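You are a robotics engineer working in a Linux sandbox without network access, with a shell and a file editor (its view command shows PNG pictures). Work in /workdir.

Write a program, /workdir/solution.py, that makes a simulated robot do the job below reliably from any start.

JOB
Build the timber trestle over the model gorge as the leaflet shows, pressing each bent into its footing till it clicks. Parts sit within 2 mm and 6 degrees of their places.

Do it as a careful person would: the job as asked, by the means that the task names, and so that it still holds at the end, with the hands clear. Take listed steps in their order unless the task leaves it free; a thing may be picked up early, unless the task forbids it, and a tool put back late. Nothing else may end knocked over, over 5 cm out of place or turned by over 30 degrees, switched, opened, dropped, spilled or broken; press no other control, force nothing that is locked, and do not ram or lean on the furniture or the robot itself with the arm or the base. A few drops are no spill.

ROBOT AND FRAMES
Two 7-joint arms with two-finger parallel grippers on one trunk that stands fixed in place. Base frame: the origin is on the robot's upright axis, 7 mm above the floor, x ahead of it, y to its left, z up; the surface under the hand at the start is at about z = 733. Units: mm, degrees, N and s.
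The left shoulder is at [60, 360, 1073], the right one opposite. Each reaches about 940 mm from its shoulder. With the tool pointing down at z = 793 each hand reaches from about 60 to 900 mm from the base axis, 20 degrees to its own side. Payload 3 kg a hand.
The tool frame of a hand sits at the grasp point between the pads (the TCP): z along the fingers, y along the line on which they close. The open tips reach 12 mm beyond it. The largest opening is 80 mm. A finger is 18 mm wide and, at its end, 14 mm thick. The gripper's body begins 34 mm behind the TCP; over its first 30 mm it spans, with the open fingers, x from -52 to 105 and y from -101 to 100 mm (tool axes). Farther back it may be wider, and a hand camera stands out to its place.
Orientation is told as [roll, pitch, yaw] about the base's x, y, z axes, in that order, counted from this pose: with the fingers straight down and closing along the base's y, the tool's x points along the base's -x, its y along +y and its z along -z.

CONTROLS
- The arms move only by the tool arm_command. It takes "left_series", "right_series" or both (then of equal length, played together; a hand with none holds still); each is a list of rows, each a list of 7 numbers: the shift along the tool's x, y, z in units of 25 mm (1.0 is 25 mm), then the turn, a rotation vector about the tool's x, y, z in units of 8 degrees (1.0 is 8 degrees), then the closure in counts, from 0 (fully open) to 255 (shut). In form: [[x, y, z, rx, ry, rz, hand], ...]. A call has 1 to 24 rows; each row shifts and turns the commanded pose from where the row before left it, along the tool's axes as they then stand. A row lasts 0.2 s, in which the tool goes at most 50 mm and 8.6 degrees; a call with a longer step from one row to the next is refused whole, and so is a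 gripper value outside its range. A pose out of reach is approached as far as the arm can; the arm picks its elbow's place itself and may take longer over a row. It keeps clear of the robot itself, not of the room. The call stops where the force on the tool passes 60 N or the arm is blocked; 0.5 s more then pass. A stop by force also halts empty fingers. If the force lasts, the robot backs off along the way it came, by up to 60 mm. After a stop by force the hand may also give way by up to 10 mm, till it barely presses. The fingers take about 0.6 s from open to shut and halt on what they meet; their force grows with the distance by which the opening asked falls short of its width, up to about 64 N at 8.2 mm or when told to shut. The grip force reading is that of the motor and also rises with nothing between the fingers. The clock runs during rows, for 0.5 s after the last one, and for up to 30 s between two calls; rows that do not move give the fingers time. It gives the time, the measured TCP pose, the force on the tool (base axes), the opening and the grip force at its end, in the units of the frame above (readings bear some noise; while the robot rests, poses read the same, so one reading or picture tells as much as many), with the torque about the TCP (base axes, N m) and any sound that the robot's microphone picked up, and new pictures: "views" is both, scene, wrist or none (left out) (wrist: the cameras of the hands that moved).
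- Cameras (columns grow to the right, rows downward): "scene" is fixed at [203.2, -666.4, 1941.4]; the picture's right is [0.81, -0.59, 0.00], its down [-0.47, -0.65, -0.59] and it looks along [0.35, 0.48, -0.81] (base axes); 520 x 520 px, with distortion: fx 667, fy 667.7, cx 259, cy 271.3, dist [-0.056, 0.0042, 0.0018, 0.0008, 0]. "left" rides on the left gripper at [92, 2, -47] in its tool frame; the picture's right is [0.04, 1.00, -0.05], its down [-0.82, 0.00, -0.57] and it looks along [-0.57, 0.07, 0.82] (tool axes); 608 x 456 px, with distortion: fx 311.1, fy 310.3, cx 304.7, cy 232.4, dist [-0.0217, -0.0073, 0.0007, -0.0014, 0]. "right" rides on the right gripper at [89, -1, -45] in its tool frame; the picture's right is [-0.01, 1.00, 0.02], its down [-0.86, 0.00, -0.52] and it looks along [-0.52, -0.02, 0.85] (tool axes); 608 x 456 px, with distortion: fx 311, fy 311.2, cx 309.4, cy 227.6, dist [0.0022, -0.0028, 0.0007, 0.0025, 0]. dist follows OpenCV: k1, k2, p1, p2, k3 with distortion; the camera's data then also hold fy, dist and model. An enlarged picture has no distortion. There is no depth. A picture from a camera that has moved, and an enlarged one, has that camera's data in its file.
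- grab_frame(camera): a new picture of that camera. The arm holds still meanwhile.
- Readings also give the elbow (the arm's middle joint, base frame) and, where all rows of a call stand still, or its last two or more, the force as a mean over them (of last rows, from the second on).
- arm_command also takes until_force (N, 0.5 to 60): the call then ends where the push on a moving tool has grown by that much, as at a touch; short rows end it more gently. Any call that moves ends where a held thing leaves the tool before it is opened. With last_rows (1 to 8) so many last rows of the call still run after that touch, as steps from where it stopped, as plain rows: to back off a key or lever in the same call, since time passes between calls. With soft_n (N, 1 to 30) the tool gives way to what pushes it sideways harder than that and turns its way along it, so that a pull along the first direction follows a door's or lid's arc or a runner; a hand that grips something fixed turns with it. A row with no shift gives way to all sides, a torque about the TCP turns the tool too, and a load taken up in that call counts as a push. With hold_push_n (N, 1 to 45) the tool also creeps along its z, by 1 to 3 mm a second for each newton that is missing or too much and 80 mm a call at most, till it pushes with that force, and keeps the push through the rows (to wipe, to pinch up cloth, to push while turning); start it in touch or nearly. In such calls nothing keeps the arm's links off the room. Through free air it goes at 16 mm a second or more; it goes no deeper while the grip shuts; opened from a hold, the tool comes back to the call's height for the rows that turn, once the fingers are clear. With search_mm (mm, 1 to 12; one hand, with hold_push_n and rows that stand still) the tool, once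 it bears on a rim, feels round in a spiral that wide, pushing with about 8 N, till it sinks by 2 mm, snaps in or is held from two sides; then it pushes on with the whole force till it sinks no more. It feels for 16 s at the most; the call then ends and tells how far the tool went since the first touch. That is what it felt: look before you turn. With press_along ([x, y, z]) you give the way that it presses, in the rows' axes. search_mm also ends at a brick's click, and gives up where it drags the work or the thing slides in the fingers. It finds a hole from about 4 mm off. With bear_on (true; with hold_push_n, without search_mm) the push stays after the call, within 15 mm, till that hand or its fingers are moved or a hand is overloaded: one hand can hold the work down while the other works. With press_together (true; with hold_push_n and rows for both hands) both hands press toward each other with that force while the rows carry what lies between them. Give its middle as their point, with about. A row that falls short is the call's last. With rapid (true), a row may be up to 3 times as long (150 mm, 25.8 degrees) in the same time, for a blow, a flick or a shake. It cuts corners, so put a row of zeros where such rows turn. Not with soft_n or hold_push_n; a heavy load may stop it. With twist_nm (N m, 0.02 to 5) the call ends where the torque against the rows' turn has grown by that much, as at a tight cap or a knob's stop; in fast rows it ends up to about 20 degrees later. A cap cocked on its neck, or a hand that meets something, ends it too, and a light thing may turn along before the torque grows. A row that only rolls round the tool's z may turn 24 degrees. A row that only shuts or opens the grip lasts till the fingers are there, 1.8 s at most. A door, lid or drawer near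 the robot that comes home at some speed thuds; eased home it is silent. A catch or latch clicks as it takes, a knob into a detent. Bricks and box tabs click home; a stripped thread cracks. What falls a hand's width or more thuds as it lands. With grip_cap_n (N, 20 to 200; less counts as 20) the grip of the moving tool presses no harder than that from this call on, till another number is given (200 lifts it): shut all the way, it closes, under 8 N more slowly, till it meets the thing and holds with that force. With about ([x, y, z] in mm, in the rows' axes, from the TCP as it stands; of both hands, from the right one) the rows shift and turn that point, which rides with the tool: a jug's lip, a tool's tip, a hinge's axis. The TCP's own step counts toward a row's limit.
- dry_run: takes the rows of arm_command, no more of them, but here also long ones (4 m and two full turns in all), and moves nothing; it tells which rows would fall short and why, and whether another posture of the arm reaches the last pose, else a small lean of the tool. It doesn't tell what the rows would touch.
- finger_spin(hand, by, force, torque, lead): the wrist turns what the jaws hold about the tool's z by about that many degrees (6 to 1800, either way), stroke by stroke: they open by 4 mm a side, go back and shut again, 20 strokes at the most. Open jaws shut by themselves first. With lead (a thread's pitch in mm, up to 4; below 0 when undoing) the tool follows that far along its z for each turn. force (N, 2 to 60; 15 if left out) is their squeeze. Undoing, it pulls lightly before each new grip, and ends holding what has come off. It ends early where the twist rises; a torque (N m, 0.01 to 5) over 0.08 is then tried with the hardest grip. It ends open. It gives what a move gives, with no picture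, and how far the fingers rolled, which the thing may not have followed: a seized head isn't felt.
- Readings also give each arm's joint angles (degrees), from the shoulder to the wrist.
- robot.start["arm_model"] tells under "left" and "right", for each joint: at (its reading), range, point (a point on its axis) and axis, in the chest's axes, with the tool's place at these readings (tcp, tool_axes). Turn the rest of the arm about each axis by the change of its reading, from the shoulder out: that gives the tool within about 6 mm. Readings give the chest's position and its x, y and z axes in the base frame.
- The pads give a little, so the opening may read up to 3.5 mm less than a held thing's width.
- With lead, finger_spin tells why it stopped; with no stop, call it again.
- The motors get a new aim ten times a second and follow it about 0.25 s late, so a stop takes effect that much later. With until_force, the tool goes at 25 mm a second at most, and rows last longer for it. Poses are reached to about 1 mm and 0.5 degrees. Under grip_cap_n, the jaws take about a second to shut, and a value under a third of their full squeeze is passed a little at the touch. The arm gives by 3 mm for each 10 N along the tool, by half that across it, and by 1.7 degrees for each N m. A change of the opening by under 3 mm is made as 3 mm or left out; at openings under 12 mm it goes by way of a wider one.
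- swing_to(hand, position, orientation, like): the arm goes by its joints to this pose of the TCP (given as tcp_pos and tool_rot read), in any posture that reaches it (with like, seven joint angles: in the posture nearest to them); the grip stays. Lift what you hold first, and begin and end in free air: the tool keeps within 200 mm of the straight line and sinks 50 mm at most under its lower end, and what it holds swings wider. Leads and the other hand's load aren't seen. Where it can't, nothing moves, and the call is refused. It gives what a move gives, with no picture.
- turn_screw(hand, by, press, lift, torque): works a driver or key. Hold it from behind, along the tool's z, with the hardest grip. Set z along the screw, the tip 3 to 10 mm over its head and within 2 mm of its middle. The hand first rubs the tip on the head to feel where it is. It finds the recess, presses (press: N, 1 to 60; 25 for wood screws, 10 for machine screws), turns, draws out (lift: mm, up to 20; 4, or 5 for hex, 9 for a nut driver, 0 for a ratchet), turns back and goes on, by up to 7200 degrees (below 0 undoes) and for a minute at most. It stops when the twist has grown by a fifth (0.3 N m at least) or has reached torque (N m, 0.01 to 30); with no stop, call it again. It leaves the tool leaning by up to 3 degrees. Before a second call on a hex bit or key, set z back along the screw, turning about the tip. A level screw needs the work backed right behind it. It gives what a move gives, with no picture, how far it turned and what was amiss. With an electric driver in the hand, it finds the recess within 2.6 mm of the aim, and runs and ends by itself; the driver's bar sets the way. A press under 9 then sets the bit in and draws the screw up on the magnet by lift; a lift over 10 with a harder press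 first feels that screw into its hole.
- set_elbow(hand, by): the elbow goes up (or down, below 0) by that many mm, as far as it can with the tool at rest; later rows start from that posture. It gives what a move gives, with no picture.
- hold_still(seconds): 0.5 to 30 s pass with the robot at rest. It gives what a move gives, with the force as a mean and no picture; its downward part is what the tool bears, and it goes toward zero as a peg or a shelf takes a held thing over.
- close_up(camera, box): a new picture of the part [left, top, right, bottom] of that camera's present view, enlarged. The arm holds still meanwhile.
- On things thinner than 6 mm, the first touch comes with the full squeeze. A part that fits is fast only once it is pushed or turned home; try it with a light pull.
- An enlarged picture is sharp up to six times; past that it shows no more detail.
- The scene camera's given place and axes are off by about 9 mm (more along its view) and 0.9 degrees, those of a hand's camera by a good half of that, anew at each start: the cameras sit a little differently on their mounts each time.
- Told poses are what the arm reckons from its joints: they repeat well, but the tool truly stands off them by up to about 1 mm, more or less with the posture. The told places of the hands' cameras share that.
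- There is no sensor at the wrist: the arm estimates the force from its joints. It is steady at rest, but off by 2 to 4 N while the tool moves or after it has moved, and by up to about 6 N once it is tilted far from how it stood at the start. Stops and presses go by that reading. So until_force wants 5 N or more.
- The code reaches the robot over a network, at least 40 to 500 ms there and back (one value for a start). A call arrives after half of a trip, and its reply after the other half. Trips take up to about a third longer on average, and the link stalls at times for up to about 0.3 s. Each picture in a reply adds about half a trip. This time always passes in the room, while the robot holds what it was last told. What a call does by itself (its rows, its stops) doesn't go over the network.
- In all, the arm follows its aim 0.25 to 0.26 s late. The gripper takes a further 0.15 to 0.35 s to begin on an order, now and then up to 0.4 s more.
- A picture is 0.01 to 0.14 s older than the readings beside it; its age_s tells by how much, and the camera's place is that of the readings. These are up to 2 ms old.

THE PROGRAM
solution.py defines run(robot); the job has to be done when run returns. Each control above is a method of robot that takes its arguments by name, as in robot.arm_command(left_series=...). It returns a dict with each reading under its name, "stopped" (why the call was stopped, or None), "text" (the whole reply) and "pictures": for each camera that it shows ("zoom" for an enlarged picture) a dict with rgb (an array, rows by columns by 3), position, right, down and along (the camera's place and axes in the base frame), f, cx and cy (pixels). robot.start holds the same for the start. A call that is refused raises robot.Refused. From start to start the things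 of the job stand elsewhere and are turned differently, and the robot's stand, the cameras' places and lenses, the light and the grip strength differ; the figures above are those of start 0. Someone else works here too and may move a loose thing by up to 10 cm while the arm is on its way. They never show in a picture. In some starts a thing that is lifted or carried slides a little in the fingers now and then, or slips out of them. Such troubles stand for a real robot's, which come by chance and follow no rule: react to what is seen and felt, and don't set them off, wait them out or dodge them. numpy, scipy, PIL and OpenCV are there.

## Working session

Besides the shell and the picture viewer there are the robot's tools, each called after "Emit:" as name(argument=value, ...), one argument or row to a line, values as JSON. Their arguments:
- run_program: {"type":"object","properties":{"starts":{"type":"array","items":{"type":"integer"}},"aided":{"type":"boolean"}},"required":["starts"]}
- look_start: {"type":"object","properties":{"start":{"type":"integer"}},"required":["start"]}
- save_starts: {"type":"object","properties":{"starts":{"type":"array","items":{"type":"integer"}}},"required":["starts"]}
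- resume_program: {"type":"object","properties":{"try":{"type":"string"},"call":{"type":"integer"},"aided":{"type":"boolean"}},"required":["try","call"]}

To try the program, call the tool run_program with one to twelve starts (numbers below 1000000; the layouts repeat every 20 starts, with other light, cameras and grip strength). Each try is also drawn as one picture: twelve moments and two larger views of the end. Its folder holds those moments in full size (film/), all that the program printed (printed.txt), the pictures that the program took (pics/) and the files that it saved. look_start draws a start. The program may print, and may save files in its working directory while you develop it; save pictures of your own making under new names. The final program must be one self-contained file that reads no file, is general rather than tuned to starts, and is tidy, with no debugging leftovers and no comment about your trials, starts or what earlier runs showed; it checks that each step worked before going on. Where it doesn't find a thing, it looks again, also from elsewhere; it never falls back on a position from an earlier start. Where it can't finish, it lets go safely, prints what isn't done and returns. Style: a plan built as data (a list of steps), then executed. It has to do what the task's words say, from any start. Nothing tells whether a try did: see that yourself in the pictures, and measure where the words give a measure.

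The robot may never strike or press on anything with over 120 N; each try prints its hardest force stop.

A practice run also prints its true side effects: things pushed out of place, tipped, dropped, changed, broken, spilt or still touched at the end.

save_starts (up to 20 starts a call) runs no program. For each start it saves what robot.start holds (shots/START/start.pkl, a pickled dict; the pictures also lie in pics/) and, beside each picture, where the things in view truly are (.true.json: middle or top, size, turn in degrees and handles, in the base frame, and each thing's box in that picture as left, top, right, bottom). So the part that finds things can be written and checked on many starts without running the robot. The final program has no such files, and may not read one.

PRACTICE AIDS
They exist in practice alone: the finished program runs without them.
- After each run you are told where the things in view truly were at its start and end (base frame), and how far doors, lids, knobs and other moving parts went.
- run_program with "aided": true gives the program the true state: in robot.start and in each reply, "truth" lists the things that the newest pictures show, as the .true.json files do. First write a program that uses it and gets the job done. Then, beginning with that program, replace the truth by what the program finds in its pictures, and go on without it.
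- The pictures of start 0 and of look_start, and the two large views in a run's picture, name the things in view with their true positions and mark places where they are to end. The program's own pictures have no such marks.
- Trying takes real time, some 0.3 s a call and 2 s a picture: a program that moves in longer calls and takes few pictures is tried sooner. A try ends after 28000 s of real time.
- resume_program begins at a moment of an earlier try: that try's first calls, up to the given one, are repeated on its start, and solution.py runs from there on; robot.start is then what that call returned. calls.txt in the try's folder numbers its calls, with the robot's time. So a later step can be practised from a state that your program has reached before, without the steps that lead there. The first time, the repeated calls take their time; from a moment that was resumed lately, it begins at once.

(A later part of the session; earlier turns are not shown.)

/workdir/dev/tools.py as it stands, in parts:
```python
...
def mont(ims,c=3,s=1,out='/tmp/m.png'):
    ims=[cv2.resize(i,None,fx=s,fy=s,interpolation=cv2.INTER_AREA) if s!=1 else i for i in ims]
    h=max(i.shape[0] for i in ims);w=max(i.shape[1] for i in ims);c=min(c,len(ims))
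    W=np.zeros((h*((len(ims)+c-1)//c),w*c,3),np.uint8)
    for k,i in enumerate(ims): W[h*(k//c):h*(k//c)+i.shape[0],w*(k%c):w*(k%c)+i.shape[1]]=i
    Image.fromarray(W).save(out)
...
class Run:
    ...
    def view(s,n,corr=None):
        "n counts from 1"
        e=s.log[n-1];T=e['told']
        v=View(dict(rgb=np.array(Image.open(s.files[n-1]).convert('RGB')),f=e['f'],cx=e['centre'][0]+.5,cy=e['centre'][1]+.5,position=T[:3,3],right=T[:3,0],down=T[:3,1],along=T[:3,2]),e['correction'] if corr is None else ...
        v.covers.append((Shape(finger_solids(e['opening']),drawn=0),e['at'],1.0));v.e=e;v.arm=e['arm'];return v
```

```bash
cd /workdir && cat src/30_vision.py src/40_arm.py
```

```text
# ---------------------------------------------------------------- pictures

def camera_pose(picture):
    axes = np.array([picture["right"], picture["down"], picture["along"]], float).T
    return pose(picture["position"], Rotation.from_matrix(axes).as_matrix())


class View:
    """An undistorted picture. `told` is the camera's pose as reported, `at` the corrected one."""

    def __init__(self, picture, correction=np.eye(4), covers=()):
        self.rgb = np.ascontiguousarray(picture["rgb"], np.uint8)
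        self.f = float(picture["f"])
        self.centre = np.array([picture["cx"], picture["cy"]], float) - 0.5
        if picture.get("dist") is not None:
            lens = np.array([[self.f, 0, self.centre[0]], [0, picture.get("fy", self.f), self.centre[1]], [0, 0, 1]])
            ideal = lens.copy()
            ideal[1, 1] = self.f
            self.rgb = cv2.undistort(self.rgb, lens, np.array(picture["dist"], float), None, ideal)
        self.size = np.array(self.rgb.shape[1::-1])
        self.told = camera_pose(picture)
        self.at = self.told @ correction
        self.covers = list(covers)
        self._tones, self._edges = {}, {}

    def tones(self, blur):
        """Logarithmic brightness and two colour differences: steps in them do not depend on the light."""
        if blur not in self._tones:
            r, g, b = cv2.split(np.log(cv2.GaussianBlur(self.rgb.astype(np.float32), (0, 0), 0.6) + 14))
            self._tones[blur] = cv2.GaussianBlur(cv2.merge([(r + g + b) / 3, r - g, (r + g) / 2 - b]), (0, 0), blur)
        return self._tones[blur]

    def edge_maps(self, slack):
        """For eight directions: how clearly an edge with that normal passes within `slack` pixels."""
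        slack = max(1, round(slack))
        if slack not in self._edges:
            blur = 0.7 if slack < 4 else 1.2 if slack < 8 else 2.0
            dx, dy = (cv2.Sobel(self.tones(blur), -1, *d, scale=0.3 * np.hypot(blur, 0.9)) for d in ((1, 0), (0, 1)))
            xx, yy, xy = (cv2.GaussianBlur(p.sum(2), (0, 0), blur) for p in (dx * dx, dy * dy, dx * dy))
            maps = []
            for angle in np.arange(8) * np.pi / 4:
                share = np.maximum((xx - yy) * np.float32(np.cos(angle)) + 2 * xy * np.float32(np.sin(angle)), 0)
                found = cv2.dilate((share / (xx + yy + 0.05 ** 2)) ** 2, disc(slack))
                maps.append(cv2.GaussianBlur(found, (0, 0), 0.6 * slack))
            self._edges[slack] = np.array(maps) - 0.5 * np.mean(maps, 0)
        return self._edges[slack]

    def flat(self, points):
        """Pixels of points given in the camera's axes."""
        return points[..., :2] / np.maximum(points[..., 2:], 1.0) * self.f + self.centre

    def pixels(self, points):
        return self.flat(apply(inverse(self.at), points))

    def shows(self, pixels, border=2):
        return np.all((pixels >= border) & (pixels <= self.size - 1 - border), -1)

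    def sees(self, points, covers=(), border=4):
        """Which of the points are in the picture and behind none of the covers (shape, pose, margin)."""
        local = apply(inverse(self.at), points)
        seen = self.shows(self.flat(local), border) & (local[:, 2] > 20)
        for shape, at, grow in [*covers, *self.covers]:
            if seen.any():
                seen[seen] = ~shape.hides(apply(inverse(at), self.at[:3, 3]), apply(inverse(at), points[seen]), grow)
        return seen

    def rays(self, pixels):
        slopes = (np.asarray(pixels, float) - self.centre) / self.f
        return np.concatenate([slopes, np.ones_like(slopes[..., :1])], -1) @ self.at[:3, :3].T

    def on_level(self, pixels, z):
        rays = self.rays(pixels)
        return self.at[:3, 3] + rays * (z - self.at[2, 3]) / np.minimum(rays[..., 2:], -1e-3)


def disc(radius):
    return cv2.getStructuringElement(cv2.MORPH_ELLIPSE, (2 * radius + 1, 2 * radius + 1))


def sample(image, pixels):
    grid = np.ascontiguousarray(pixels, np.float32).reshape(pixels.shape[0], -1, 2)
    found = cv2.remap(image, grid, None, cv2.INTER_LINEAR, borderMode=cv2.BORDER_REPLICATE)
    return found.reshape(pixels.shape[:-1] + image.shape[2:])


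# ---------------------------------------------------------------- fitting shapes to edges

def visible_edges(view, shape, seen_as, covers, among=slice(None)):
    """Indices, pixels and picture normals of the edge points of a shape whose pose in the camera is seen_as."""
    index = shape.edges_seen(np.linalg.inv(seen_as)[:3, 3], among)
    points = apply(seen_as, shape.points[index])
    keep = view.sees(apply(view.at, points), covers)
    index, points = index[keep], points[keep]
    pixels = view.flat(points)
    along = view.flat(points + shape.along[index] @ seen_as[:3, :3].T) - pixels
    keep = np.linalg.norm(along, axis=1) * points[:, 2] / view.f > 0.3
    return index[keep], pixels[keep], unit(along[keep, ::-1] * (1, -1))


def edge_offsets(view, pixels, normals, reach):
    """Offsets along the normals of the three best steps in tone within reach, and their strengths."""
    blur = 0.7 if reach < 7 else 1.2 if reach < 16 else 2.0
    pitch = 0.7 * blur
    steps = np.arange(-int(reach / pitch) - 2, int(reach / pitch) + 3) * pitch
    line = pixels[:, None] + steps[:, None] * normals[:, None]
    side = (normals[:, ::-1] * (1, -1))[:, None] * 1.5 * blur
    tones = [sample(view.tones(blur), line + k * side) for k in (-2, -1, 0, 1, 2)]
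    mean = sum(tones) / 5
    across = np.linalg.norm(mean[:, 2:] - mean[:, :-2], axis=2) / (2 * pitch) * np.hypot(blur, 0.9) * 2.5
    skew = np.linalg.norm(tones[3] - tones[1], axis=2)[:, 2:-2] / (3 * blur) * np.hypot(blur, 0.9) * 2.5
    before, here, after = across[:, :-2], across[:, 1:-1], across[:, 2:]
    strength = np.where((here > before) & (here >= after) & (skew < 0.5 * here + 0.02), here, 0)
    offset = steps[2:-2] + pitch * np.clip(0.5 * (before - after) / np.minimum(before - 2 * here + after, -1e-9), -1, 1)
    best = np.argsort(-strength, 1)[:, :3]
    return np.take_along_axis(offset, best, 1), np.take_along_axis(strength, best, 1)


def lone_edges(pixels, normals, apart=3.0):
    """False for edge points that have a parallel edge so close by that the two blur into one."""
    delta = pixels[None] - pixels[:, None]
    across = np.abs((delta * normals[:, None]).sum(2))
    near = (delta ** 2).sum(2) < 64
    return ~(near & (across > 0.6) & (across < apart) & (np.abs(normals @ normals.T) > 0.95)).any(1)


@dataclass
class Fit:
    values: np.ndarray
    spread: np.ndarray
    scores: list
    counts: list

    @property
    def score(self):
        """Share of the expected edge points at which the pictures show an edge."""
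        return float(np.dot(self.scores, self.counts) / max(sum(self.counts), 25))


def fit_edges(sights, poses_of, leeway, reaches, most=350):
    """Find the values for which the shapes' edges lie on the pictures' edges.

    sights: (view, shape, covers); poses_of(values): the shape's pose in the camera for each sight;
    leeway: how far each value may plausibly be from zero; reaches: search widths in mm, round by round.
    """
    leeway = np.asarray(leeway, float)
    values = np.zeros(len(leeway))
    for reach in reaches:
        found = []
        for (view, shape, covers), seen_as in zip(sights, poses_of(values)):
            index, pixels, normals = visible_edges(view, shape, seen_as, covers)
            keep = np.arange(len(index))[::len(index) // most + 1]
            per_mm = view.f / max(apply(seen_as, shape.points[index].mean(0) if len(index) else shape.middle)[2], 20)
            width = max(reach * per_mm, 2.0)
            if width < 7:
                keep = keep[lone_edges(pixels[keep], normals[keep])]
            index, pixels, normals = index[keep], pixels[keep], normals[keep]
            offset, strength = edge_offsets(view, pixels, normals, width) if len(index) else np.zeros((2, 0, 3))
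            trust = strength ** 2 / (strength ** 2 + 0.07 ** 2) * np.sqrt(strength / (strength[:, :1] + 1e-9))
            found.append((view, shape.points[index], normals, (pixels * normals).sum(1)[:, None] + offset, trust,
                          np.full(len(index), width), np.full(len(index), max(0.8, 0.16 * per_mm))))
        goal, trust, width, close = (np.concatenate([f[k] for f in found]) for k in (3, 4, 5, 6))

        def lines(trial):
            return np.concatenate([(f[0].flat(apply(T, f[1])) * f[2]).sum(1) for f, T in zip(found, poses_of(trial))])

        here = lines(values)
        slopes = np.array([(lines(values + 1e-3 * row) - here) * 1e3 for row in np.diag(leeway)]).T
        change, rows = np.zeros(len(leeway)), np.arange(len(here))
        for share in (0.7, 0.5, 0.35, 0.25, 0.2, 0.2):
            errors = goal - (here + slopes @ change)[:, None]
            weights = trust / (1 + (errors / (share * width[:, None] + 0.2)) ** 2) ** 2
            pick = weights.argmax(1)
            weight = weights[rows, pick] / (0.25 * width + 0.8) ** 2
            normal = slopes.T @ (slopes * weight[:, None]) + np.eye(len(leeway))
            change = np.linalg.solve(normal, slopes.T @ (weight * (goal[rows, pick] - here)) - values / leeway)
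        values = values + change * leeway
    hits = (np.minimum(trust * 2.5, 1) * (np.abs(goal - lines(values)[:, None]) < close[:, None])).max(1)
    counts = [len(f[1]) for f in found]
    scores = [h.mean() if len(h) else 0.0 for h in np.split(hits, np.cumsum(counts)[:-1])]
    return Fit(values, np.sqrt(np.diag(np.linalg.inv(normal))) * leeway, scores, counts)


def fit_pose(shape, views, guess, leeway, reaches, covers=(), most=350):
    """The pose near the guess that fits the pictures; leeway is three shifts and three turns about the middle."""
    pivot, back = guess @ pose(shape.middle), pose(-shape.middle)
    fit = fit_edges([(view, shape, covers) for view in views],
                    lambda values: [inverse(view.at) @ nudged(pivot, values) @ back for view in views],
                    np.maximum(leeway, 1e-3), reaches, most)
    return nudged(pivot, fit.values) @ back, fit


# ---------------------------------------------------------------- searching for shapes

def grid(middle, half, pitch):
    axes = [m + pitch * np.arange(-int(h / pitch), int(h / pitch) + 1) for m, h in zip(middle, half)]
    return np.stack(np.meshgrid(*axes), -1).reshape(-1, len(axes))


def search(shape, core, views, colours, turns, places, slack, covers=(), count=6):
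    """The likeliest poses shift(place) @ turn of a shape, best first, as (score, pose).

    colours: for each view, how well each pixel matches the colour that the core points should have.
    """
    found = []
    among = slice(None, None, len(shape.points) // 160 + 1)
    cells = np.unique(np.floor(places[:, :2] / 70), axis=0, return_inverse=True)[1].ravel()
    maps = [view.edge_maps(slack * view.f / np.median(apply(inverse(view.at), places)[:, 2].clip(50))) for view in views]
    for cell in np.unique(cells):
        spots = places[cells == cell]
        seen = np.array([view.sees(spots + apply(turns[0], shape.middle), covers) for view in views])
        scores = np.zeros((len(turns), len(spots)))
        for view, edges, colour, weight in zip(views, maps, colours, seen):
            if not weight.any():
                continue
            to_camera = inverse(view.at)
            local = apply(to_camera, spots).astype(np.float32).T[:, :, None]
            for k, turn in enumerate(turns):
                seen_as = to_camera @ pose(spots.mean(0)) @ turn
                index = shape.edges_seen(inverse(seen_as)[:3, 3], among)
                points = apply(seen_as, shape.points[index])
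                along = view.flat(points + shape.along[index] @ seen_as[:3, :3].T) - view.flat(points)
                bins = np.round(np.arctan2(-along[:, 0], along[:, 1]) * 8 / np.pi).astype(int) % 8
                offsets = apply(turn, np.r_[core, shape.points[index]]) @ to_camera[:3, :3].T
                x, y, z = local + offsets.astype(np.float32).T[:, None]
                column, row = (np.clip(p * (view.f / z.clip(1)) + np.float32(c + 0.5), 0, n - 1).astype(np.int32)
                               for p, c, n in zip((x, y), view.centre, view.size))
                at = row * int(view.size[0]) + column
                scores[k] += weight * (edges.take(at[:, len(core):] + bins * colour.size).mean(1)
                                       + 0.4 * colour.take(at[:, :len(core)]).mean(1))
        scores /= seen.sum(0) + 0.15
        for flat in np.argsort(-scores, axis=None)[:60]:
            k, spot = divmod(flat, len(spots))
            found.append((scores[k, spot], pose(spots[spot]) @ turns[k]))
    best = []
    for score, T in sorted(found, key=lambda item: -item[0]):
        if len(best) < count and all(np.abs(apply(T - other, shape.corners)).max() > 4 * slack for _, other in best):
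            best.append((score, T))
    return best


# ---------------------------------------------------------------- the arms

DOWN = pose(turn=np.diag([-1.0, 1.0, -1.0]))
PAD_MIDDLE = 3.0
FULL_OPENING = 80.0


def tool_pose(at, yaw=0.0, pitch=0.0, roll=0.0):
    return pose(at) @ turned(z=yaw) @ turned(y=pitch) @ turned(x=roll) @ DOWN


def finger_solids(opening):
    half = opening / 2
    finger = [block(18, 14.2, -5.5, 11.8, (0, half + 7.1)),
              np.array([ring(21, 9, -22, (0, half + 21)), ring(18, 7, -5.5, (0, half + 11))]),
              block(21, 14.5, -34, -22, (0, half + 18.3))]
    return [solid * (1, side, 1) for solid in finger for side in (-1, 1)]


def body_solids(mount):
    """The gripper's body, the box on its back, the camera, and the wrist."""
    return [block(42, 204, -125, -34), block(62, 70, -110, -75), block(24, 40, -82, -43, (-41, 0)),
            apply(mount, block(30, 30, -35, 0)), drum(90, 90, -160, -110, 8), drum(60, 60, -290, -160, 8)]


def skin(solids, pitch):
    """Points all over the surfaces of solids."""
    points = []
    for low, high in solids:
        n = len(low)
        quads = [(low[i], low[(i + 1) % n], high[i], high[(i + 1) % n]) for i in range(n)]
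        for a, b, c, d in quads + [end[[0, n // 4, 3 * n // 4, n // 2]] for end in (low, high)]:
            across, up = (int(np.linalg.norm(p - a) / pitch) + 2 for p in (b, c))
            points.append(np.linspace(np.linspace(a, b, across), np.linspace(c, d, across), up).reshape(-1, 3))
    return np.unique(np.concatenate(points).round(2), axis=0)


class Arm:
    """One arm. `at` is its measured tool pose, `aim` the commanded one, from which the rows count."""

    def __init__(self, robot, name):
        self.robot, self.name = robot, name
        self.side = 1 if name == "left" else -1
        start = robot.start
        self.shoulder = np.add(start["chest position"], start["arm_model"][name]["point"][0])
        self.note(start)
        self.aim, self.closure = self.at, 0
        self.frame = View(start["pictures"][name])
        self.told_mount = inverse(self.at) @ self.frame.told
        self.correction = np.eye(4)

    @property
    def mount(self):
        return self.told_mount @ self.correction

    def note(self, reply):
        roll, pitch, yaw = reply[f"{self.name}_tool_rot"]
        self.at = tool_pose(reply[f"{self.name}_tcp_pos"], yaw, pitch, roll)
        self.opening = reply[f"{self.name}_width"]
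        self.force = np.array(reply[f"{self.name}_force"])
        self.stopped = reply["stopped"]
        self.heard = " ".join(line for line in reply["text"].splitlines() if line.startswith("heard"))

    # What it can reach

    def wrist(self, T):
        flange = T[:3, 3] - 207 * T[:3, 2]
        towards = self.shoulder - flange
        return flange + 88 * unit(towards - (towards @ T[:3, 2]) * T[:3, 2])

    def stretch(self, T):
        return np.linalg.norm(self.wrist(T) - self.shoulder)

    def reaches(self, T, most=708):
        x, y, _ = apply(inverse(T), self.wrist(T))
        last_joint = (self.side * np.degrees(np.arctan2(y, x)) + 225) % 360 - 225
        return 260 < self.stretch(T) < most and -197 < last_joint < 107

    def attitude(self, T):
        """The tool's tilt vector and its yaw, the latter on the branch that the last joint can turn to."""
        axis = np.cross((0, 0, -1), T[:3, 2])
        tilt = unit(axis) * np.degrees(np.arctan2(np.linalg.norm(axis), -T[2, 2]))
        x, y, _ = T[:3, 3] - self.shoulder
        bearing = np.degrees(np.arctan2(y, x))
        yaw = heading(turned(*-tilt) @ T @ DOWN)
        return np.array([*tilt[:2], bearing + self.side * ((self.side * (yaw - bearing) + 225) % 360 - 225)])

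    def line(self, A, B, step=45.0):
        """Poses after A up to B, each a row's length from the one before."""
        a, b = (np.r_[T[:3, 3], self.attitude(T)] for T in (A, B))
        count = int(max(np.linalg.norm((b - a)[:3]) / step, (np.linalg.norm((b - a)[3:5]) + abs(b[5] - a[5])) / 8)) + 1
        return [pose(v[:3]) @ turned(*v[3:5]) @ turned(z=v[5]) @ DOWN for v in np.linspace(a, b, count + 1)[1:]]

    def rows(self, poses):
        steps = [inverse(A) @ B for A, B in itertools.pairwise([self.aim, *poses])]
        return [[*(T[:3, 3] / 25).tolist(), *(spin_of(T) / 8).tolist(), self.closure] for T in steps]

    # Moving

    def follow(self, poses, **options):
        """Go through the poses, a row each. False if the call was stopped."""
        for first in range(0, len(poses), 24):
            some = poses[first:first + 24]
            self.note(self.robot.arm_command(**{f"{self.name}_series": self.rows(some)}, **options))
            distance, angle = gap(self.at, some[-1])
            self.aim = some[-1] if distance < 2.5 and angle < 1 and not self.stopped else self.at
            if self.stopped:
                return False
        return True

    def go(self, *targets, step=45.0, rest=0, **options):
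        poses = [T for A, B in itertools.pairwise([self.aim, *targets]) for T in self.line(A, B, step)]
        return self.follow(poses + poses[-1:] * rest, **options)

    def set_opening(self, opening):
        """Takes effect with the next move."""
        self.closure = round(255 * (1 - min(opening, FULL_OPENING) / FULL_OPENING))

    # Looking

    def view_pose(self, target, distance, yaw=0.0, pitch=0.0, roll=0.0):
        """The tool pose in which the camera looks at the target from that distance."""
        camera = tool_pose((0, 0, 0), yaw, pitch, roll) @ self.mount
        return tool_pose(target - distance * camera[:3, 2] - camera[:3, 3], yaw, pitch, roll)

    def shoot(self, points=None, margin=8.0):
        """A picture, enlarged as far as the points with a margin in mm still fit in."""
        size = self.frame.size.astype(float)
        middle, extent = size / 2, size
        if points is not None:
            local = apply(inverse(self.at @ self.mount), points)
            pixels = np.clip(self.frame.flat(local), 0, size)
            needed = np.ptp(pixels, axis=0) + 2 * margin * self.frame.f / max(local[:, 2].mean(), 50)
            extent = size * np.clip((needed / size).max(), 1 / 6, 1)
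            middle = np.clip((pixels.min(0) + pixels.max(0)) / 2, extent / 2, size - extent / 2)
        box = np.r_[middle - extent / 2, middle + extent / 2].round().astype(int).tolist()
        view = View(self.robot.close_up(camera=self.name, box=box)["pictures"]["zoom"], self.correction)
        self.at = view.told @ inverse(self.told_mount)
        view.covers.append((Shape(finger_solids(self.opening), drawn=0), self.at, 1.0))
        return view
```

```bash
cd /workdir && cat dev/rec.py dev/tools.py dev/t4.py dev/t5.py dev/lay.py dev/e6.py; ls runs
```

```text
# ---- development recorder (not part of the final program)
import pickle as _pk, time as _time
_LOG=[]
_shoot=Arm.shoot
def _rec_shoot(self,*a,**k):
    v=_shoot(self,*a,**k)
    _LOG.append(dict(arm=self.name,told=v.told,f=v.f,centre=v.centre,at=self.at,opening=self.opening,correction=self.correction,fits=[]))
    v.number=len(_LOG)
    return v
Arm.shoot=_rec_shoot
_fit_pose=fit_pose
def fit_pose(shape,views,*a,**k):
    T,f=_fit_pose(shape,views,*a,**k)
    for v in views:
        if hasattr(v,'number'): _LOG[v.number-1]['fits'].append((shape.corners.shape[0],shape.radius,inverse(v.at)@T,f.score))
    return T,f
_run=run
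def run(robot):
    try: _run(robot)
    finally: _pk.dump(dict(views=_LOG,truth=robot.start.get('truth'),extra=globals().get('EXTRA')),open('log.pkl','wb'))
import glob,pickle,sys,os
from PIL import Image
for _f in sorted(glob.glob('/workdir/src/*.py')): exec(compile(open(_f).read(),_f,'exec'))
np.set_printoptions(precision=2,suppress=True,linewidth=170)
def load(f,corr=np.eye(4)):
    p=pickle.load(open(f,'rb')); v=View(p,corr); v.p=p; v.name=os.path.basename(f)[:-4]; return v
def draw(v,items,up=1,gain=None,covers=()):
    im=v.rgb.astype(np.float32); im=np.clip(255*(im*(gain or 230/np.percentile(im,99.5))/255)**.7,0,255).astype(np.uint8)
    im=cv2.resize(im,None,fx=up,fy=up,interpolation=cv2.INTER_CUBIC)
    for k,(sh,T) in enumerate(items):
        i,px,n=visible_edges(v,sh,inverse(v.at)@T,covers)
        for u in np.round((px+.5)*up-.5).astype(int): im[u[1],u[0]]=[(255,0,255),(0,255,255),(255,255,0),(0,255,0)][k%4]
    return im
def mont(ims,c=3,s=1,out='/tmp/m.png'):
    ims=[cv2.resize(i,None,fx=s,fy=s,interpolation=cv2.INTER_AREA) if s!=1 else i for i in ims]
    h=max(i.shape[0] for i in ims);w=max(i.shape[1] for i in ims);c=min(c,len(ims))
    W=np.zeros((h*((len(ims)+c-1)//c),w*c,3),np.uint8)
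    for k,i in enumerate(ims): W[h*(k//c):h*(k//c)+i.shape[0],w*(k%c):w*(k%c)+i.shape[1]]=i
    Image.fromarray(W).save(out)
def shapefit(sights,makers,P,sig,poses_of,leeway,reaches):
    """sights: (view,key,covers); makers[key](P)->(solids,drawn); P dict; sig dict of free params"""
    names=list(sig); lw=np.r_[leeway,[sig[n] for n in names]]; n0=len(leeway); x=np.zeros(len(lw))
    def PP(x): return {**P,**{n:P[n]+d for n,d in zip(names,x[n0:])}}
    for reach in reaches:
        shapes={k:Shape(*m(PP(x))) for k,m in makers.items()}; F=[]
        for (v,k,cov),T in zip(sights,poses_of(x[:n0])):
            i,px,nn=visible_edges(v,shapes[k],T,cov)
            w=max(2,reach*v.f/apply(T,shapes[k].middle)[2])
            if w<7 and len(i): m=lone_edges(px,nn);i,px,nn=i[m],px[m],nn[m]
            o,s=edge_offsets(v,px,nn,w) if len(i) else np.zeros((2,0,3))
            F.append((v,k,shapes[k].samples[i],nn,(px*nn).sum(1)[:,None]+o,s**2/(s**2+.07**2)*np.sqrt(s/(s[:,:1]+1e-9)),np.full(len(i),w)))
        goal,trust,width=(np.concatenate([f[j] for f in F]) for j in (4,5,6))
        def lines(x):
            C={k:np.concatenate([s.reshape(-1,3) for s in m(PP(x))[0]]) for k,m in makers.items()};out=[]
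            for f,T in zip(F,poses_of(x[:n0])):
                S=f[2];a=C[f[1]][S[:,0].astype(int)];b=C[f[1]][S[:,1].astype(int)]
                out.append((f[0].flat(apply(T,a+S[:,2:]*(b-a)))*f[3]).sum(1))
            return np.concatenate(out)
        here=lines(x);J=np.array([(lines(x+1e-3*r)-here)*1e3 for r in np.diag(lw)]).T;ch=np.zeros(len(lw));rows=np.arange(len(here))
        for share in (.7,.5,.35,.25,.2,.2):
            e=goal-(here+J@ch)[:,None];W=trust/(1+(e/(share*width[:,None]+.2))**2)**2;pk=W.argmax(1);w=W[rows,pk]/(.25*width+.8)**2
            N=J.T@(J*w[:,None])+np.eye(len(lw));ch=np.linalg.solve(N,J.T@(w*(goal[rows,pk]-here))-x/lw)
        x=x+ch*lw
    e=e[rows,pk];sp=np.sqrt(np.diag(np.linalg.inv(N)))*lw
    print('med|e|',np.array([np.median(np.abs(q)) if len(q) else -1 for q in np.split(e,np.cumsum([len(f[2]) for f in F])[:-1])]))
    print(' '.join(f'{n}={PP(x)[n]:.2f}'+(f'(~{s:.2f})' if s>.05 else '') for n,s in zip(names,sp[n0:])))
    return x[:n0],PP(x)
class Run:
    def __init__(s,d):
        s.d=sorted(glob.glob(f'/workdir/runs/*_start{d}'))[-1] if isinstance(d,int) else d
        L=pickle.load(open(s.d+'/log.pkl','rb'));s.log=L['views'];s.truth=L['truth'];s.extra=L['extra']
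        s.files=sorted(glob.glob(s.d+'/pics/*_zoom.png'),key=lambda f:int(os.path.basename(f).split('_')[0]))
    def view(s,n,corr=None):
        "n counts from 1"
        e=s.log[n-1];T=e['told']
        v=View(dict(rgb=np.array(Image.open(s.files[n-1]).convert('RGB')),f=e['f'],cx=e['centre'][0]+.5,cy=e['centre'][1]+.5,position=T[:3,3],right=T[:3,0],down=T[:3,1],along=T[:3,2]),e['correction'] if corr is None else corr)
        v.covers.append((Shape(finger_solids(e['opening']),drawn=0),e['at'],1.0));v.e=e;v.arm=e['arm'];return v
exec(open('/workdir/dev/tools.py').read())
sys.path.insert(0,'dev');from lay import things;import time
def gorge_shape(s):
    f=footing_solids();return Shape([s*q for q in f+terrain_solids()+[block(l,7.5,1,t-4.5,(0,y)) for y,l,t in FOOTINGS]],len(f),.7)
sh=gorge_shape(USUAL_SCALE);core=USUAL_SCALE*np.array([(x,s*y,z) for x in(-32,32) for s in(-1,1) for y,z in((30,12),(75,29),(118,50),(140,66))])
I=[]
for i in range(0,40,3):
    st=pickle.load(open(f'shots/{i}/start.pkl','rb'));g=[t for t in things(i%20)+things(i%20+20) if t['name']=='model gorge'][0]
    h='left' if g['centre'][1]>0 else 'right';v=View(st['pictures'][h]);t0=time.time()
    t=v.tones(1.2)-np.median(v.tones(1.2),(0,1));gr=t[...,2]*.5-t[...,1]*1.25
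    col=np.clip((gr-.1)/.15,0,1)
    pl=np.concatenate([np.c_[q:=grid((720,0),(170,280),3),np.full(len(q),z)] for z in range(725,785,9)])
    d=cv2.blur(col,(41,41));pl=pl[sample(d,v.pixels(pl+[0,0,25]).reshape(7,-1,2)).ravel()>.3]
    c=search(sh,core,[v],[col],[turned(z=a) for a in np.arange(-15,16,1.5)],pl,2,count=3);t1=time.time()
    R=[fit_pose(sh,[v],T,[3,3,8,1,1,1.5],(2.5,2,1.5,1,1)) for _,T in c];T,f=max(R,key=lambda r:r[1].score)
    print(i,len(pl),np.array([a for a,_ in c]),np.array([r[1].score for r in R]),T[:3,3]-[*g['centre'][:2],g['foot_top_z'][0]],round(heading(T)-90-g['yaw'],1),f'{t1-t0:.1f} {time.time()-t1:.1f}')
    I.append(draw(v,[(sh,T)])[120:400]);I.append(np.dstack([col*255]*3).astype(np.uint8)[120:400])
mont(I[:12],4,.6)
D='/workdir/runs/006_start2/'
for a,b in (('Wleft0','tall0'),('Wleft1','short1'),('Wright1','track1'),('Wright4','platform0'),('Wright2','Gright2')):
    A,B=load(D+a+'.pkl'),load(D+b+'.pkl');px=grid((304,227),(280,200),5).astype(float)
    print(sample(B.rgb,px[None]).mean((0,1))/sample(A.rgb,A.pixels(B.at[:3,3]+100*B.rays(px))[None]).mean((0,1)))
exec(open('/workdir/dev/tools.py').read())
r=Run(int(sys.argv[1]));mont([r.view(int(n)).rgb for n in sys.argv[4:]],int(sys.argv[2]),float(sys.argv[3]))
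import json,glob,sys,numpy as np
def things(i):
    d={}
    for f in glob.glob(f'/workdir/shots/{i}/pics/*.true.json'):
        for t in json.load(open(f))['things']:
            d[(t['name'],tuple(t.get('centre',t.get('top',[]))))]=t
    return [d[k] for k in sorted(d)]
if __name__=='__main__':
  for i in map(int,sys.argv[1:]):
    T=things(i)
    g=[t for t in T if t['name']=='model gorge']
    if not g: print(i,'nogorge',[(t['name'][:8],t['centre'],t['tilt']) for t in T if 'bent' not in t['name']]);continue
    g=g[0];s=g['size'][0]/288
    o=f"{i} G{[int(v) for v in g['centre']]} y{g['yaw']+90:.0f} s{s:.3f} "
    for t in T:
        n=t['name']
        if 'abut' in n or 'barrel' in n or t['tilt'] or 'leaf' in n:
            o+=f" {n.split()[1][0].upper()}({t['centre'][0]:.0f},{t['centre'][1]:.0f},{t['foot_top_z'][0]-g['foot_top_z'][0]:.0f} y{t['yaw']:.0f}"+(f" T{t['tilt']}" if t['tilt'] else '')+')'
    print(o)
def run(robot):
    L,R=arms=[Arm(robot,n) for n in ('left','right')]
    R.go(tool_pose((420,-400,1050)))
    L.go(tool_pose((590,0,1070),0,3),rest=2);L.shoot()
    T=robot.grab_frame(camera='left')['truth'];g=[t for t in T if t['name']=='model gorge'][0]
    G=pose((*g['centre'][:2],g['foot_top_z'][0]))@turned(z=g['yaw']+90)
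    global EXTRA;EXTRA=list(T)
    for a in arms:
        s=a.side
        for yaw,pitch,roll in ((0,0,0),(-40,12,0),(-85,-10,0),(0,-10,-22),(40,-15,0)):
            while not a.reaches(P:=a.view_pose(apply(G,(0,40*s,30)),260,yaw*s,pitch,roll*s),695): pitch-=4
            a.go(P,rest=2);a.shoot(apply(G,block(60,230,15,60,(0,25*s)).reshape(-1,3)))
            if gap(a.at,P)[0]>1.2 or a.stopped: print(a.name,yaw,pitch,gap(a.at,P),a.stopped)
        for x,y in ((-170,110),(-160,290),(-90,250)):
            P=a.view_pose(apply(G,(x,y*s,350)),0,0,12);a.go(P,rest=2);a.shoot()
            if gap(a.at,P)[0]>1.2 or a.stopped: print(a.name,x,y,a.stretch(P),gap(a.at,P),a.stopped)
        EXTRA+=robot.grab_frame(camera=a.name)['truth']
        if a is L: L.go(tool_pose((420,400,1050)))
    R.go(R.view_pose(apply(G,(190,-60,70)),380,0,-12),rest=2);R.shoot()
    if 0:
      for P in (tool_pose((600,-200,950)),tool_pose((950,-200,950))):
        print(robot.dry_run(right_series=R.rows([P])))
002_start10
003_start10
005_start2
006_start2
007_start2
008_start2
009_start44
009_start56
010_start40
010_start41
010_start42
010_start43
010_start45
010_start46
010_start47
010_start48
010_start49
011_start50
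011_start51
011_start52
011_start53
011_start54
011_start55
011_start57
011_start58
011_start59
```

```bash
cd /workdir && python3 dev/t5.py 43 4 0.66 1 2 3 4 5 6 7 8 9 10 11 12 15 16 17 18 && python3 - <<'E'
exec(open('/workdir/dev/tools.py').read())
r=Run(43)
for t in r.extra: print({k:v for k,v in t.items()})
E
```

```text
{'name': 'stone abutment', 'centre': [735.0, -158.0, 762.0], 'size': [19.0, 41.0, 17.0], 'yaw': 177.0, 'tilt': 0, 'foot_top_z': [753.0, 770.0]}
{'name': 'fire barrel platform', 'centre': [560.0, 205.0, 762.0], 'size': [17.0, 17.0, 18.0], 'yaw': 55.0, 'tilt': 0, 'foot_top_z': [753.0, 771.0]}
{'name': 'stone abutment', 'centre': [786.0, -229.0, 749.0], 'size': [19.0, 41.0, 17.0], 'yaw': 167.0, 'tilt': 90, 'foot_top_z': [740.0, 759.0]}
{'name': 'fire barrel platform', 'centre': [481.0, -263.0, 749.0], 'size': [17.0, 17.0, 18.0], 'yaw': -34.0, 'tilt': 0, 'foot_top_z': [740.0, 758.0]}
{'name': 'stringer span', 'centre': [545.0, -289.0, 759.0], 'size': [95.0, 25.0, 11.0], 'yaw': -93.0, 'tilt': 0, 'foot_top_z': [753.0, 764.0]}
{'name': 'stringer span', 'centre': [601.0, -293.0, 759.0], 'size': [95.0, 25.0, 11.0], 'yaw': -93.0, 'tilt': 0, 'foot_top_z': [753.0, 764.0]}
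{'name': 'stringer span', 'centre': [657.0, -296.0, 759.0], 'size': [95.0, 25.0, 11.0], 'yaw': -93.0, 'tilt': 0, 'foot_top_z': [753.0, 764.0]}
{'name': 'bridge track', 'centre': [586.0, -55.0, 765.0], 'size': [288.0, 32.0, 8.0], 'yaw': -93.0, 'tilt': 0, 'foot_top_z': [761.0, 769.0]}
{'name': 'short trestle bent', 'centre': [619.0, 205.0, 773.0], 'size': [8.0, 39.0, 39.0], 'yaw': 82.0, 'tilt': 0, 'foot_top_z': [753.0, 793.0]}
{'name': 'medium trestle bent', 'centre': [715.0, 187.0, 782.0], 'size': [8.0, 73.0, 59.0], 'yaw': 99.0, 'tilt': 0, 'foot_top_z': [753.0, 812.0]}
{'name': 'tall trestle bent', 'centre': [593.0, 153.0, 789.0], 'size': [8.0, 54.0, 72.0], 'yaw': 95.0, 'tilt': 0, 'foot_top_z': [753.0, 825.0]}
{'name': 'medium trestle bent', 'centre': [698.0, 231.0, 782.0], 'size': [8.0, 73.0, 59.0], 'yaw': 74.0, 'tilt': 0, 'foot_top_z': [753.0, 812.0]}
{'name': 'short trestle bent', 'centre': [603.0, 176.0, 773.0], 'size': [8.0, 39.0, 39.0], 'yaw': 87.0, 'tilt': 0, 'foot_top_z': [753.0, 793.0]}
{'name': 'model gorge', 'centre': [667.0, -60.0, 787.0], 'size': [289.0, 81.0, 68.0], 'yaw': -93.0, 'tilt': 0, 'foot_top_z': [753.0, 821.0]}
{'name': 'trestle board', 'centre': [646.0, -59.0, 750.0], 'size': [617.0, 251.0, 21.0], 'yaw': -93.0, 'tilt': 0, 'foot_top_z': [740.0, 761.0]}
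{'name': 'trestle leaflet', 'centre': [899.0, -87.0, 865.0], 'size': [398.0, 182.0, 251.0], 'yaw': -91.0, 'tilt': 0, 'foot_top_z': [740.0, 991.0]}
{'name': 'stone abutment', 'centre': [735.0, -158.0, 762.0], 'size': [19.0, 41.0, 17.0], 'yaw': 177.0, 'tilt': 0, 'foot_top_z': [753.0, 770.0]}
{'name': 'fire barrel platform', 'centre': [560.0, 205.0, 762.0], 'size': [17.0, 17.0, 18.0], 'yaw': 55.0, 'tilt': 0, 'foot_top_z': [753.0, 771.0]}
{'name': 'stone abutment', 'centre': [786.0, -229.0, 749.0], 'size': [19.0, 41.0, 17.0], 'yaw': 167.0, 'tilt': 90, 'foot_top_z': [740.0, 759.0]}
{'name': 'fire barrel platform', 'centre': [481.0, -263.0, 749.0], 'size': [17.0, 17.0, 18.0], 'yaw': -34.0, 'tilt': 0, 'foot_top_z': [740.0, 758.0]}
{'name': 'stringer span', 'centre': [545.0, -289.0, 759.0], 'size': [95.0, 25.0, 11.0], 'yaw': -93.0, 'tilt': 0, 'foot_top_z': [753.0, 764.0]}
{'name': 'stringer span', 'centre': [601.0, -293.0, 759.0], 'size': [95.0, 25.0, 11.0], 'yaw': -93.0, 'tilt': 0, 'foot_top_z': [753.0, 764.0]}
{'name': 'stringer span', 'centre': [657.0, -296.0, 759.0], 'size': [95.0, 25.0, 11.0], 'yaw': -93.0, 'tilt': 0, 'foot_top_z': [753.0, 764.0]}
{'name': 'bridge track', 'centre': [586.0, -55.0, 765.0], 'size': [288.0, 32.0, 8.0], 'yaw': -93.0, 'tilt': 0, 'foot_top_z': [761.0, 769.0]}
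{'name': 'short trestle bent', 'centre': [619.0, 205.0, 773.0], 'size': [8.0, 39.0, 39.0], 'yaw': 82.0, 'tilt': 0, 'foot_top_z': [753.0, 793.0]}
{'name': 'medium trestle bent', 'centre': [715.0, 187.0, 782.0], 'size': [8.0, 73.0, 59.0], 'yaw': 99.0, 'tilt': 0, 'foot_top_z': [753.0, 812.0]}
{'name': 'tall trestle bent', 'centre': [593.0, 153.0, 789.0], 'size': [8.0, 54.0, 72.0], 'yaw': 95.0, 'tilt': 0, 'foot_top_z': [753.0, 825.0]}
{'name': 'medium trestle bent', 'centre': [698.0, 231.0, 782.0], 'size': [8.0, 73.0, 59.0], 'yaw': 74.0, 'tilt': 0, 'foot_top_z': [753.0, 812.0]}
{'name': 'short trestle bent', 'centre': [603.0, 176.0, 773.0], 'size': [8.0, 39.0, 39.0], 'yaw': 87.0, 'tilt': 0, 'foot_top_z': [753.0, 793.0]}
{'name': 'model gorge', 'centre': [667.0, -60.0, 787.0], 'size': [289.0, 81.0, 68.0], 'yaw': -93.0, 'tilt': 0, 'foot_top_z': [753.0, 821.0]}
{'name': 'trestle board', 'centre': [646.0, -59.0, 750.0], 'size': [617.0, 251.0, 21.0], 'yaw': -93.0, 'tilt': 0, 'foot_top_z': [740.0, 761.0]}
{'name': 'trestle leaflet', 'centre': [899.0, -87.0, 865.0], 'size': [398.0, 182.0, 251.0], 'yaw': -91.0, 'tilt': 0, 'foot_top_z': [740.0, 991.0]}
{'name': 'stone abutment', 'centre': [735.0, -158.0, 762.0], 'size': [19.0, 41.0, 17.0], 'yaw': 177.0, 'tilt': 0, 'foot_top_z': [753.0, 770.0]}
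{'name': 'fire barrel platform', 'centre': [560.0, 205.0, 762.0], 'size': [17.0, 17.0, 18.0], 'yaw': 55.0, 'tilt': 0, 'foot_top_z': [753.0, 771.0]}
{'name': 'stone abutment', 'centre': [786.0, -229.0, 749.0], 'size': [19.0, 41.0, 17.0], 'yaw': 167.0, 'tilt': 90, 'foot_top_z': [740.0, 759.0]}
{'name': 'fire barrel platform', 'centre': [481.0, -263.0, 749.0], 'size': [17.0, 17.0, 18.0], 'yaw': -34.0, 'tilt': 0, 'foot_top_z': [740.0, 758.0]}
{'name': 'stringer span', 'centre': [545.0, -289.0, 759.0], 'size': [95.0, 25.0, 11.0], 'yaw': -93.0, 'tilt': 0, 'foot_top_z': [753.0, 764.0]}
{'name': 'stringer span', 'centre': [601.0, -293.0, 759.0], 'size': [95.0, 25.0, 11.0], 'yaw': -93.0, 'tilt': 0, 'foot_top_z': [753.0, 764.0]}
{'name': 'stringer span', 'centre': [657.0, -296.0, 759.0], 'size': [95.0, 25.0, 11.0], 'yaw': -93.0, 'tilt': 0, 'foot_top_z': [753.0, 764.0]}
{'name': 'bridge track', 'centre': [586.0, -55.0, 765.0], 'size': [288.0, 32.0, 8.0], 'yaw': -93.0, 'tilt': 0, 'foot_top_z': [761.0, 769.0]}
{'name': 'short trestle bent', 'centre': [619.0, 205.0, 773.0], 'size': [8.0, 39.0, 39.0], 'yaw': 82.0, 'tilt': 0, 'foot_top_z': [753.0, 793.0]}
{'name': 'medium trestle bent', 'centre': [715.0, 187.0, 782.0], 'size': [8.0, 73.0, 59.0], 'yaw': 99.0, 'tilt': 0, 'foot_top_z': [753.0, 812.0]}
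{'name': 'tall trestle bent', 'centre': [593.0, 153.0, 789.0], 'size': [8.0, 54.0, 72.0], 'yaw': 95.0, 'tilt': 0, 'foot_top_z': [753.0, 825.0]}
{'name': 'medium trestle bent', 'centre': [698.0, 231.0, 782.0], 'size': [8.0, 73.0, 59.0], 'yaw': 74.0, 'tilt': 0, 'foot_top_z': [753.0, 812.0]}
{'name': 'short trestle bent', 'centre': [603.0, 176.0, 773.0], 'size': [8.0, 39.0, 39.0], 'yaw': 87.0, 'tilt': 0, 'foot_top_z': [753.0, 793.0]}
{'name': 'model gorge', 'centre': [667.0, -60.0, 787.0], 'size': [289.0, 81.0, 68.0], 'yaw': -93.0, 'tilt': 0, 'foot_top_z': [753.0, 821.0]}
{'name': 'trestle board', 'centre': [646.0, -59.0, 750.0], 'size': [617.0, 251.0, 21.0], 'yaw': -93.0, 'tilt': 0, 'foot_top_z': [740.0, 761.0]}
{'name': 'trestle leaflet', 'centre': [899.0, -87.0, 865.0], 'size': [398.0, 182.0, 251.0], 'yaw': -91.0, 'tilt': 0, 'foot_top_z': [740.0, 991.0]}
```

View /tmp/m.png

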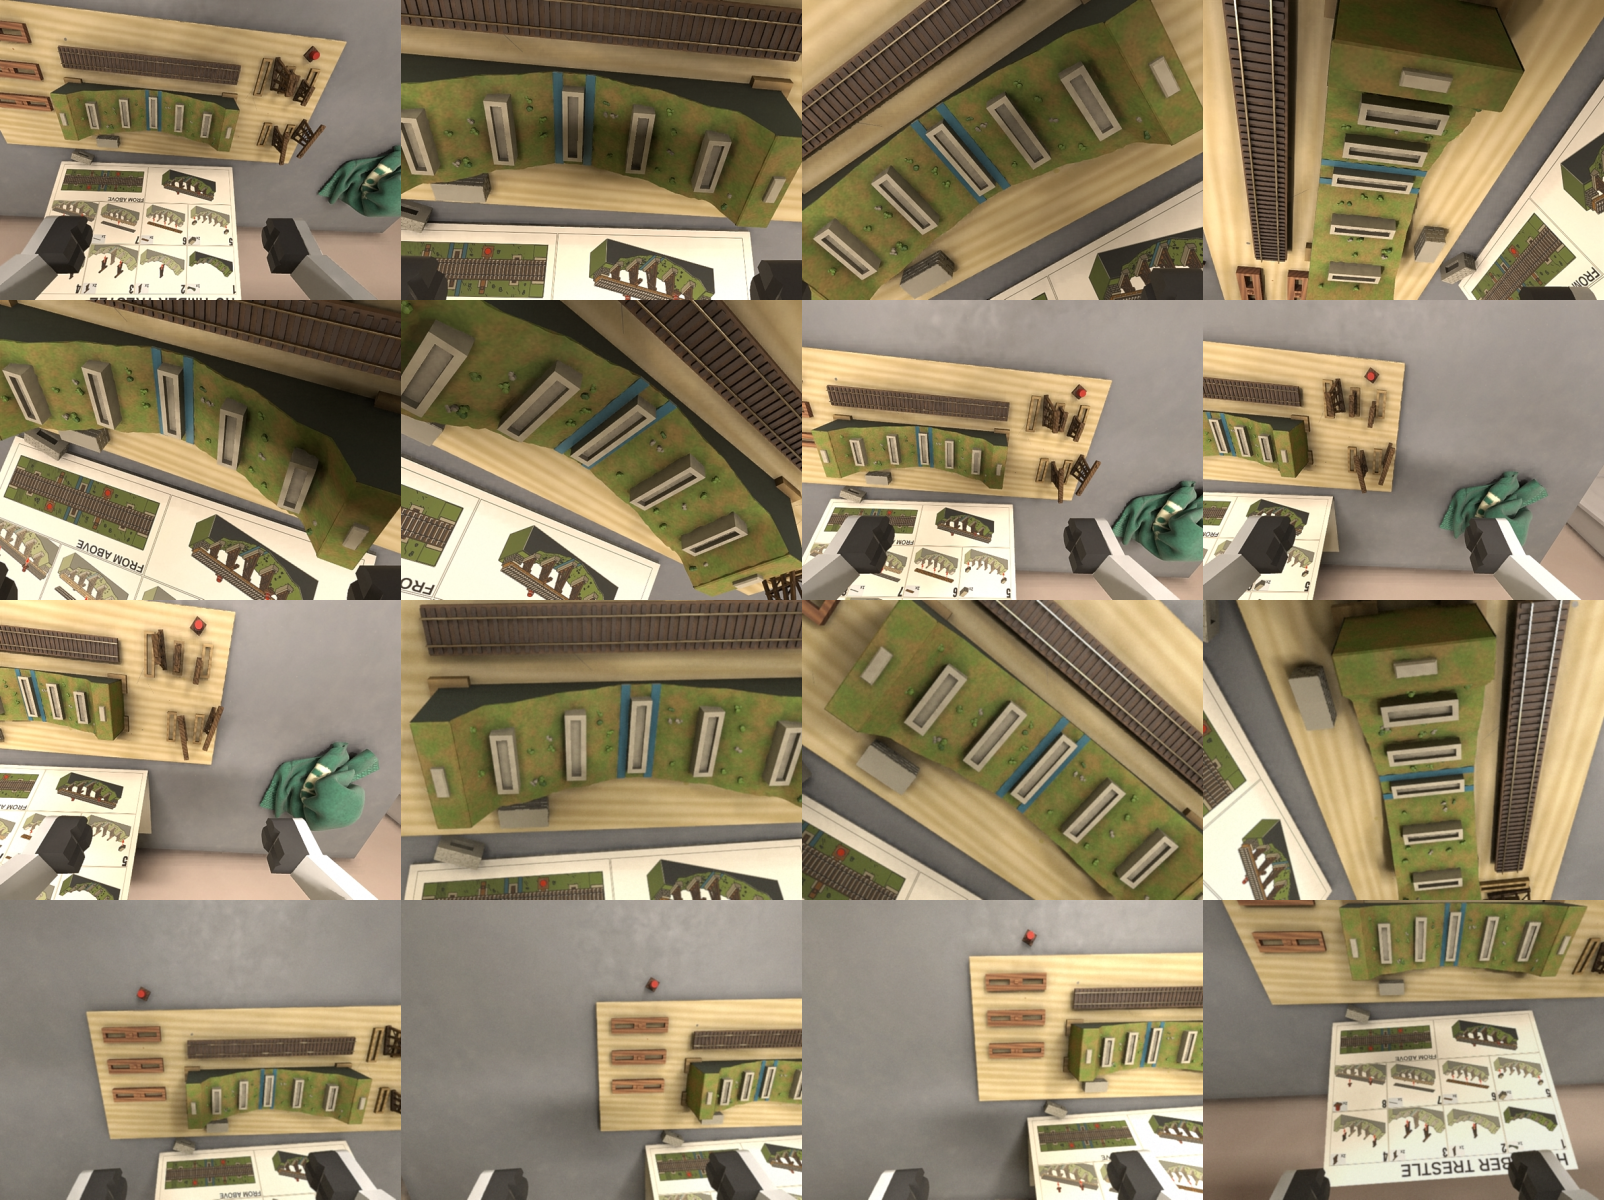

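```bash
cd /workdir && cat > dev/t6.py <<'E'
exec(open('/workdir/dev/tools.py').read())
mont([Run(i).view(1).rgb for i in range(40,60)],5,.52)
E
python3 dev/t6.py
```

```text
(no output)
```

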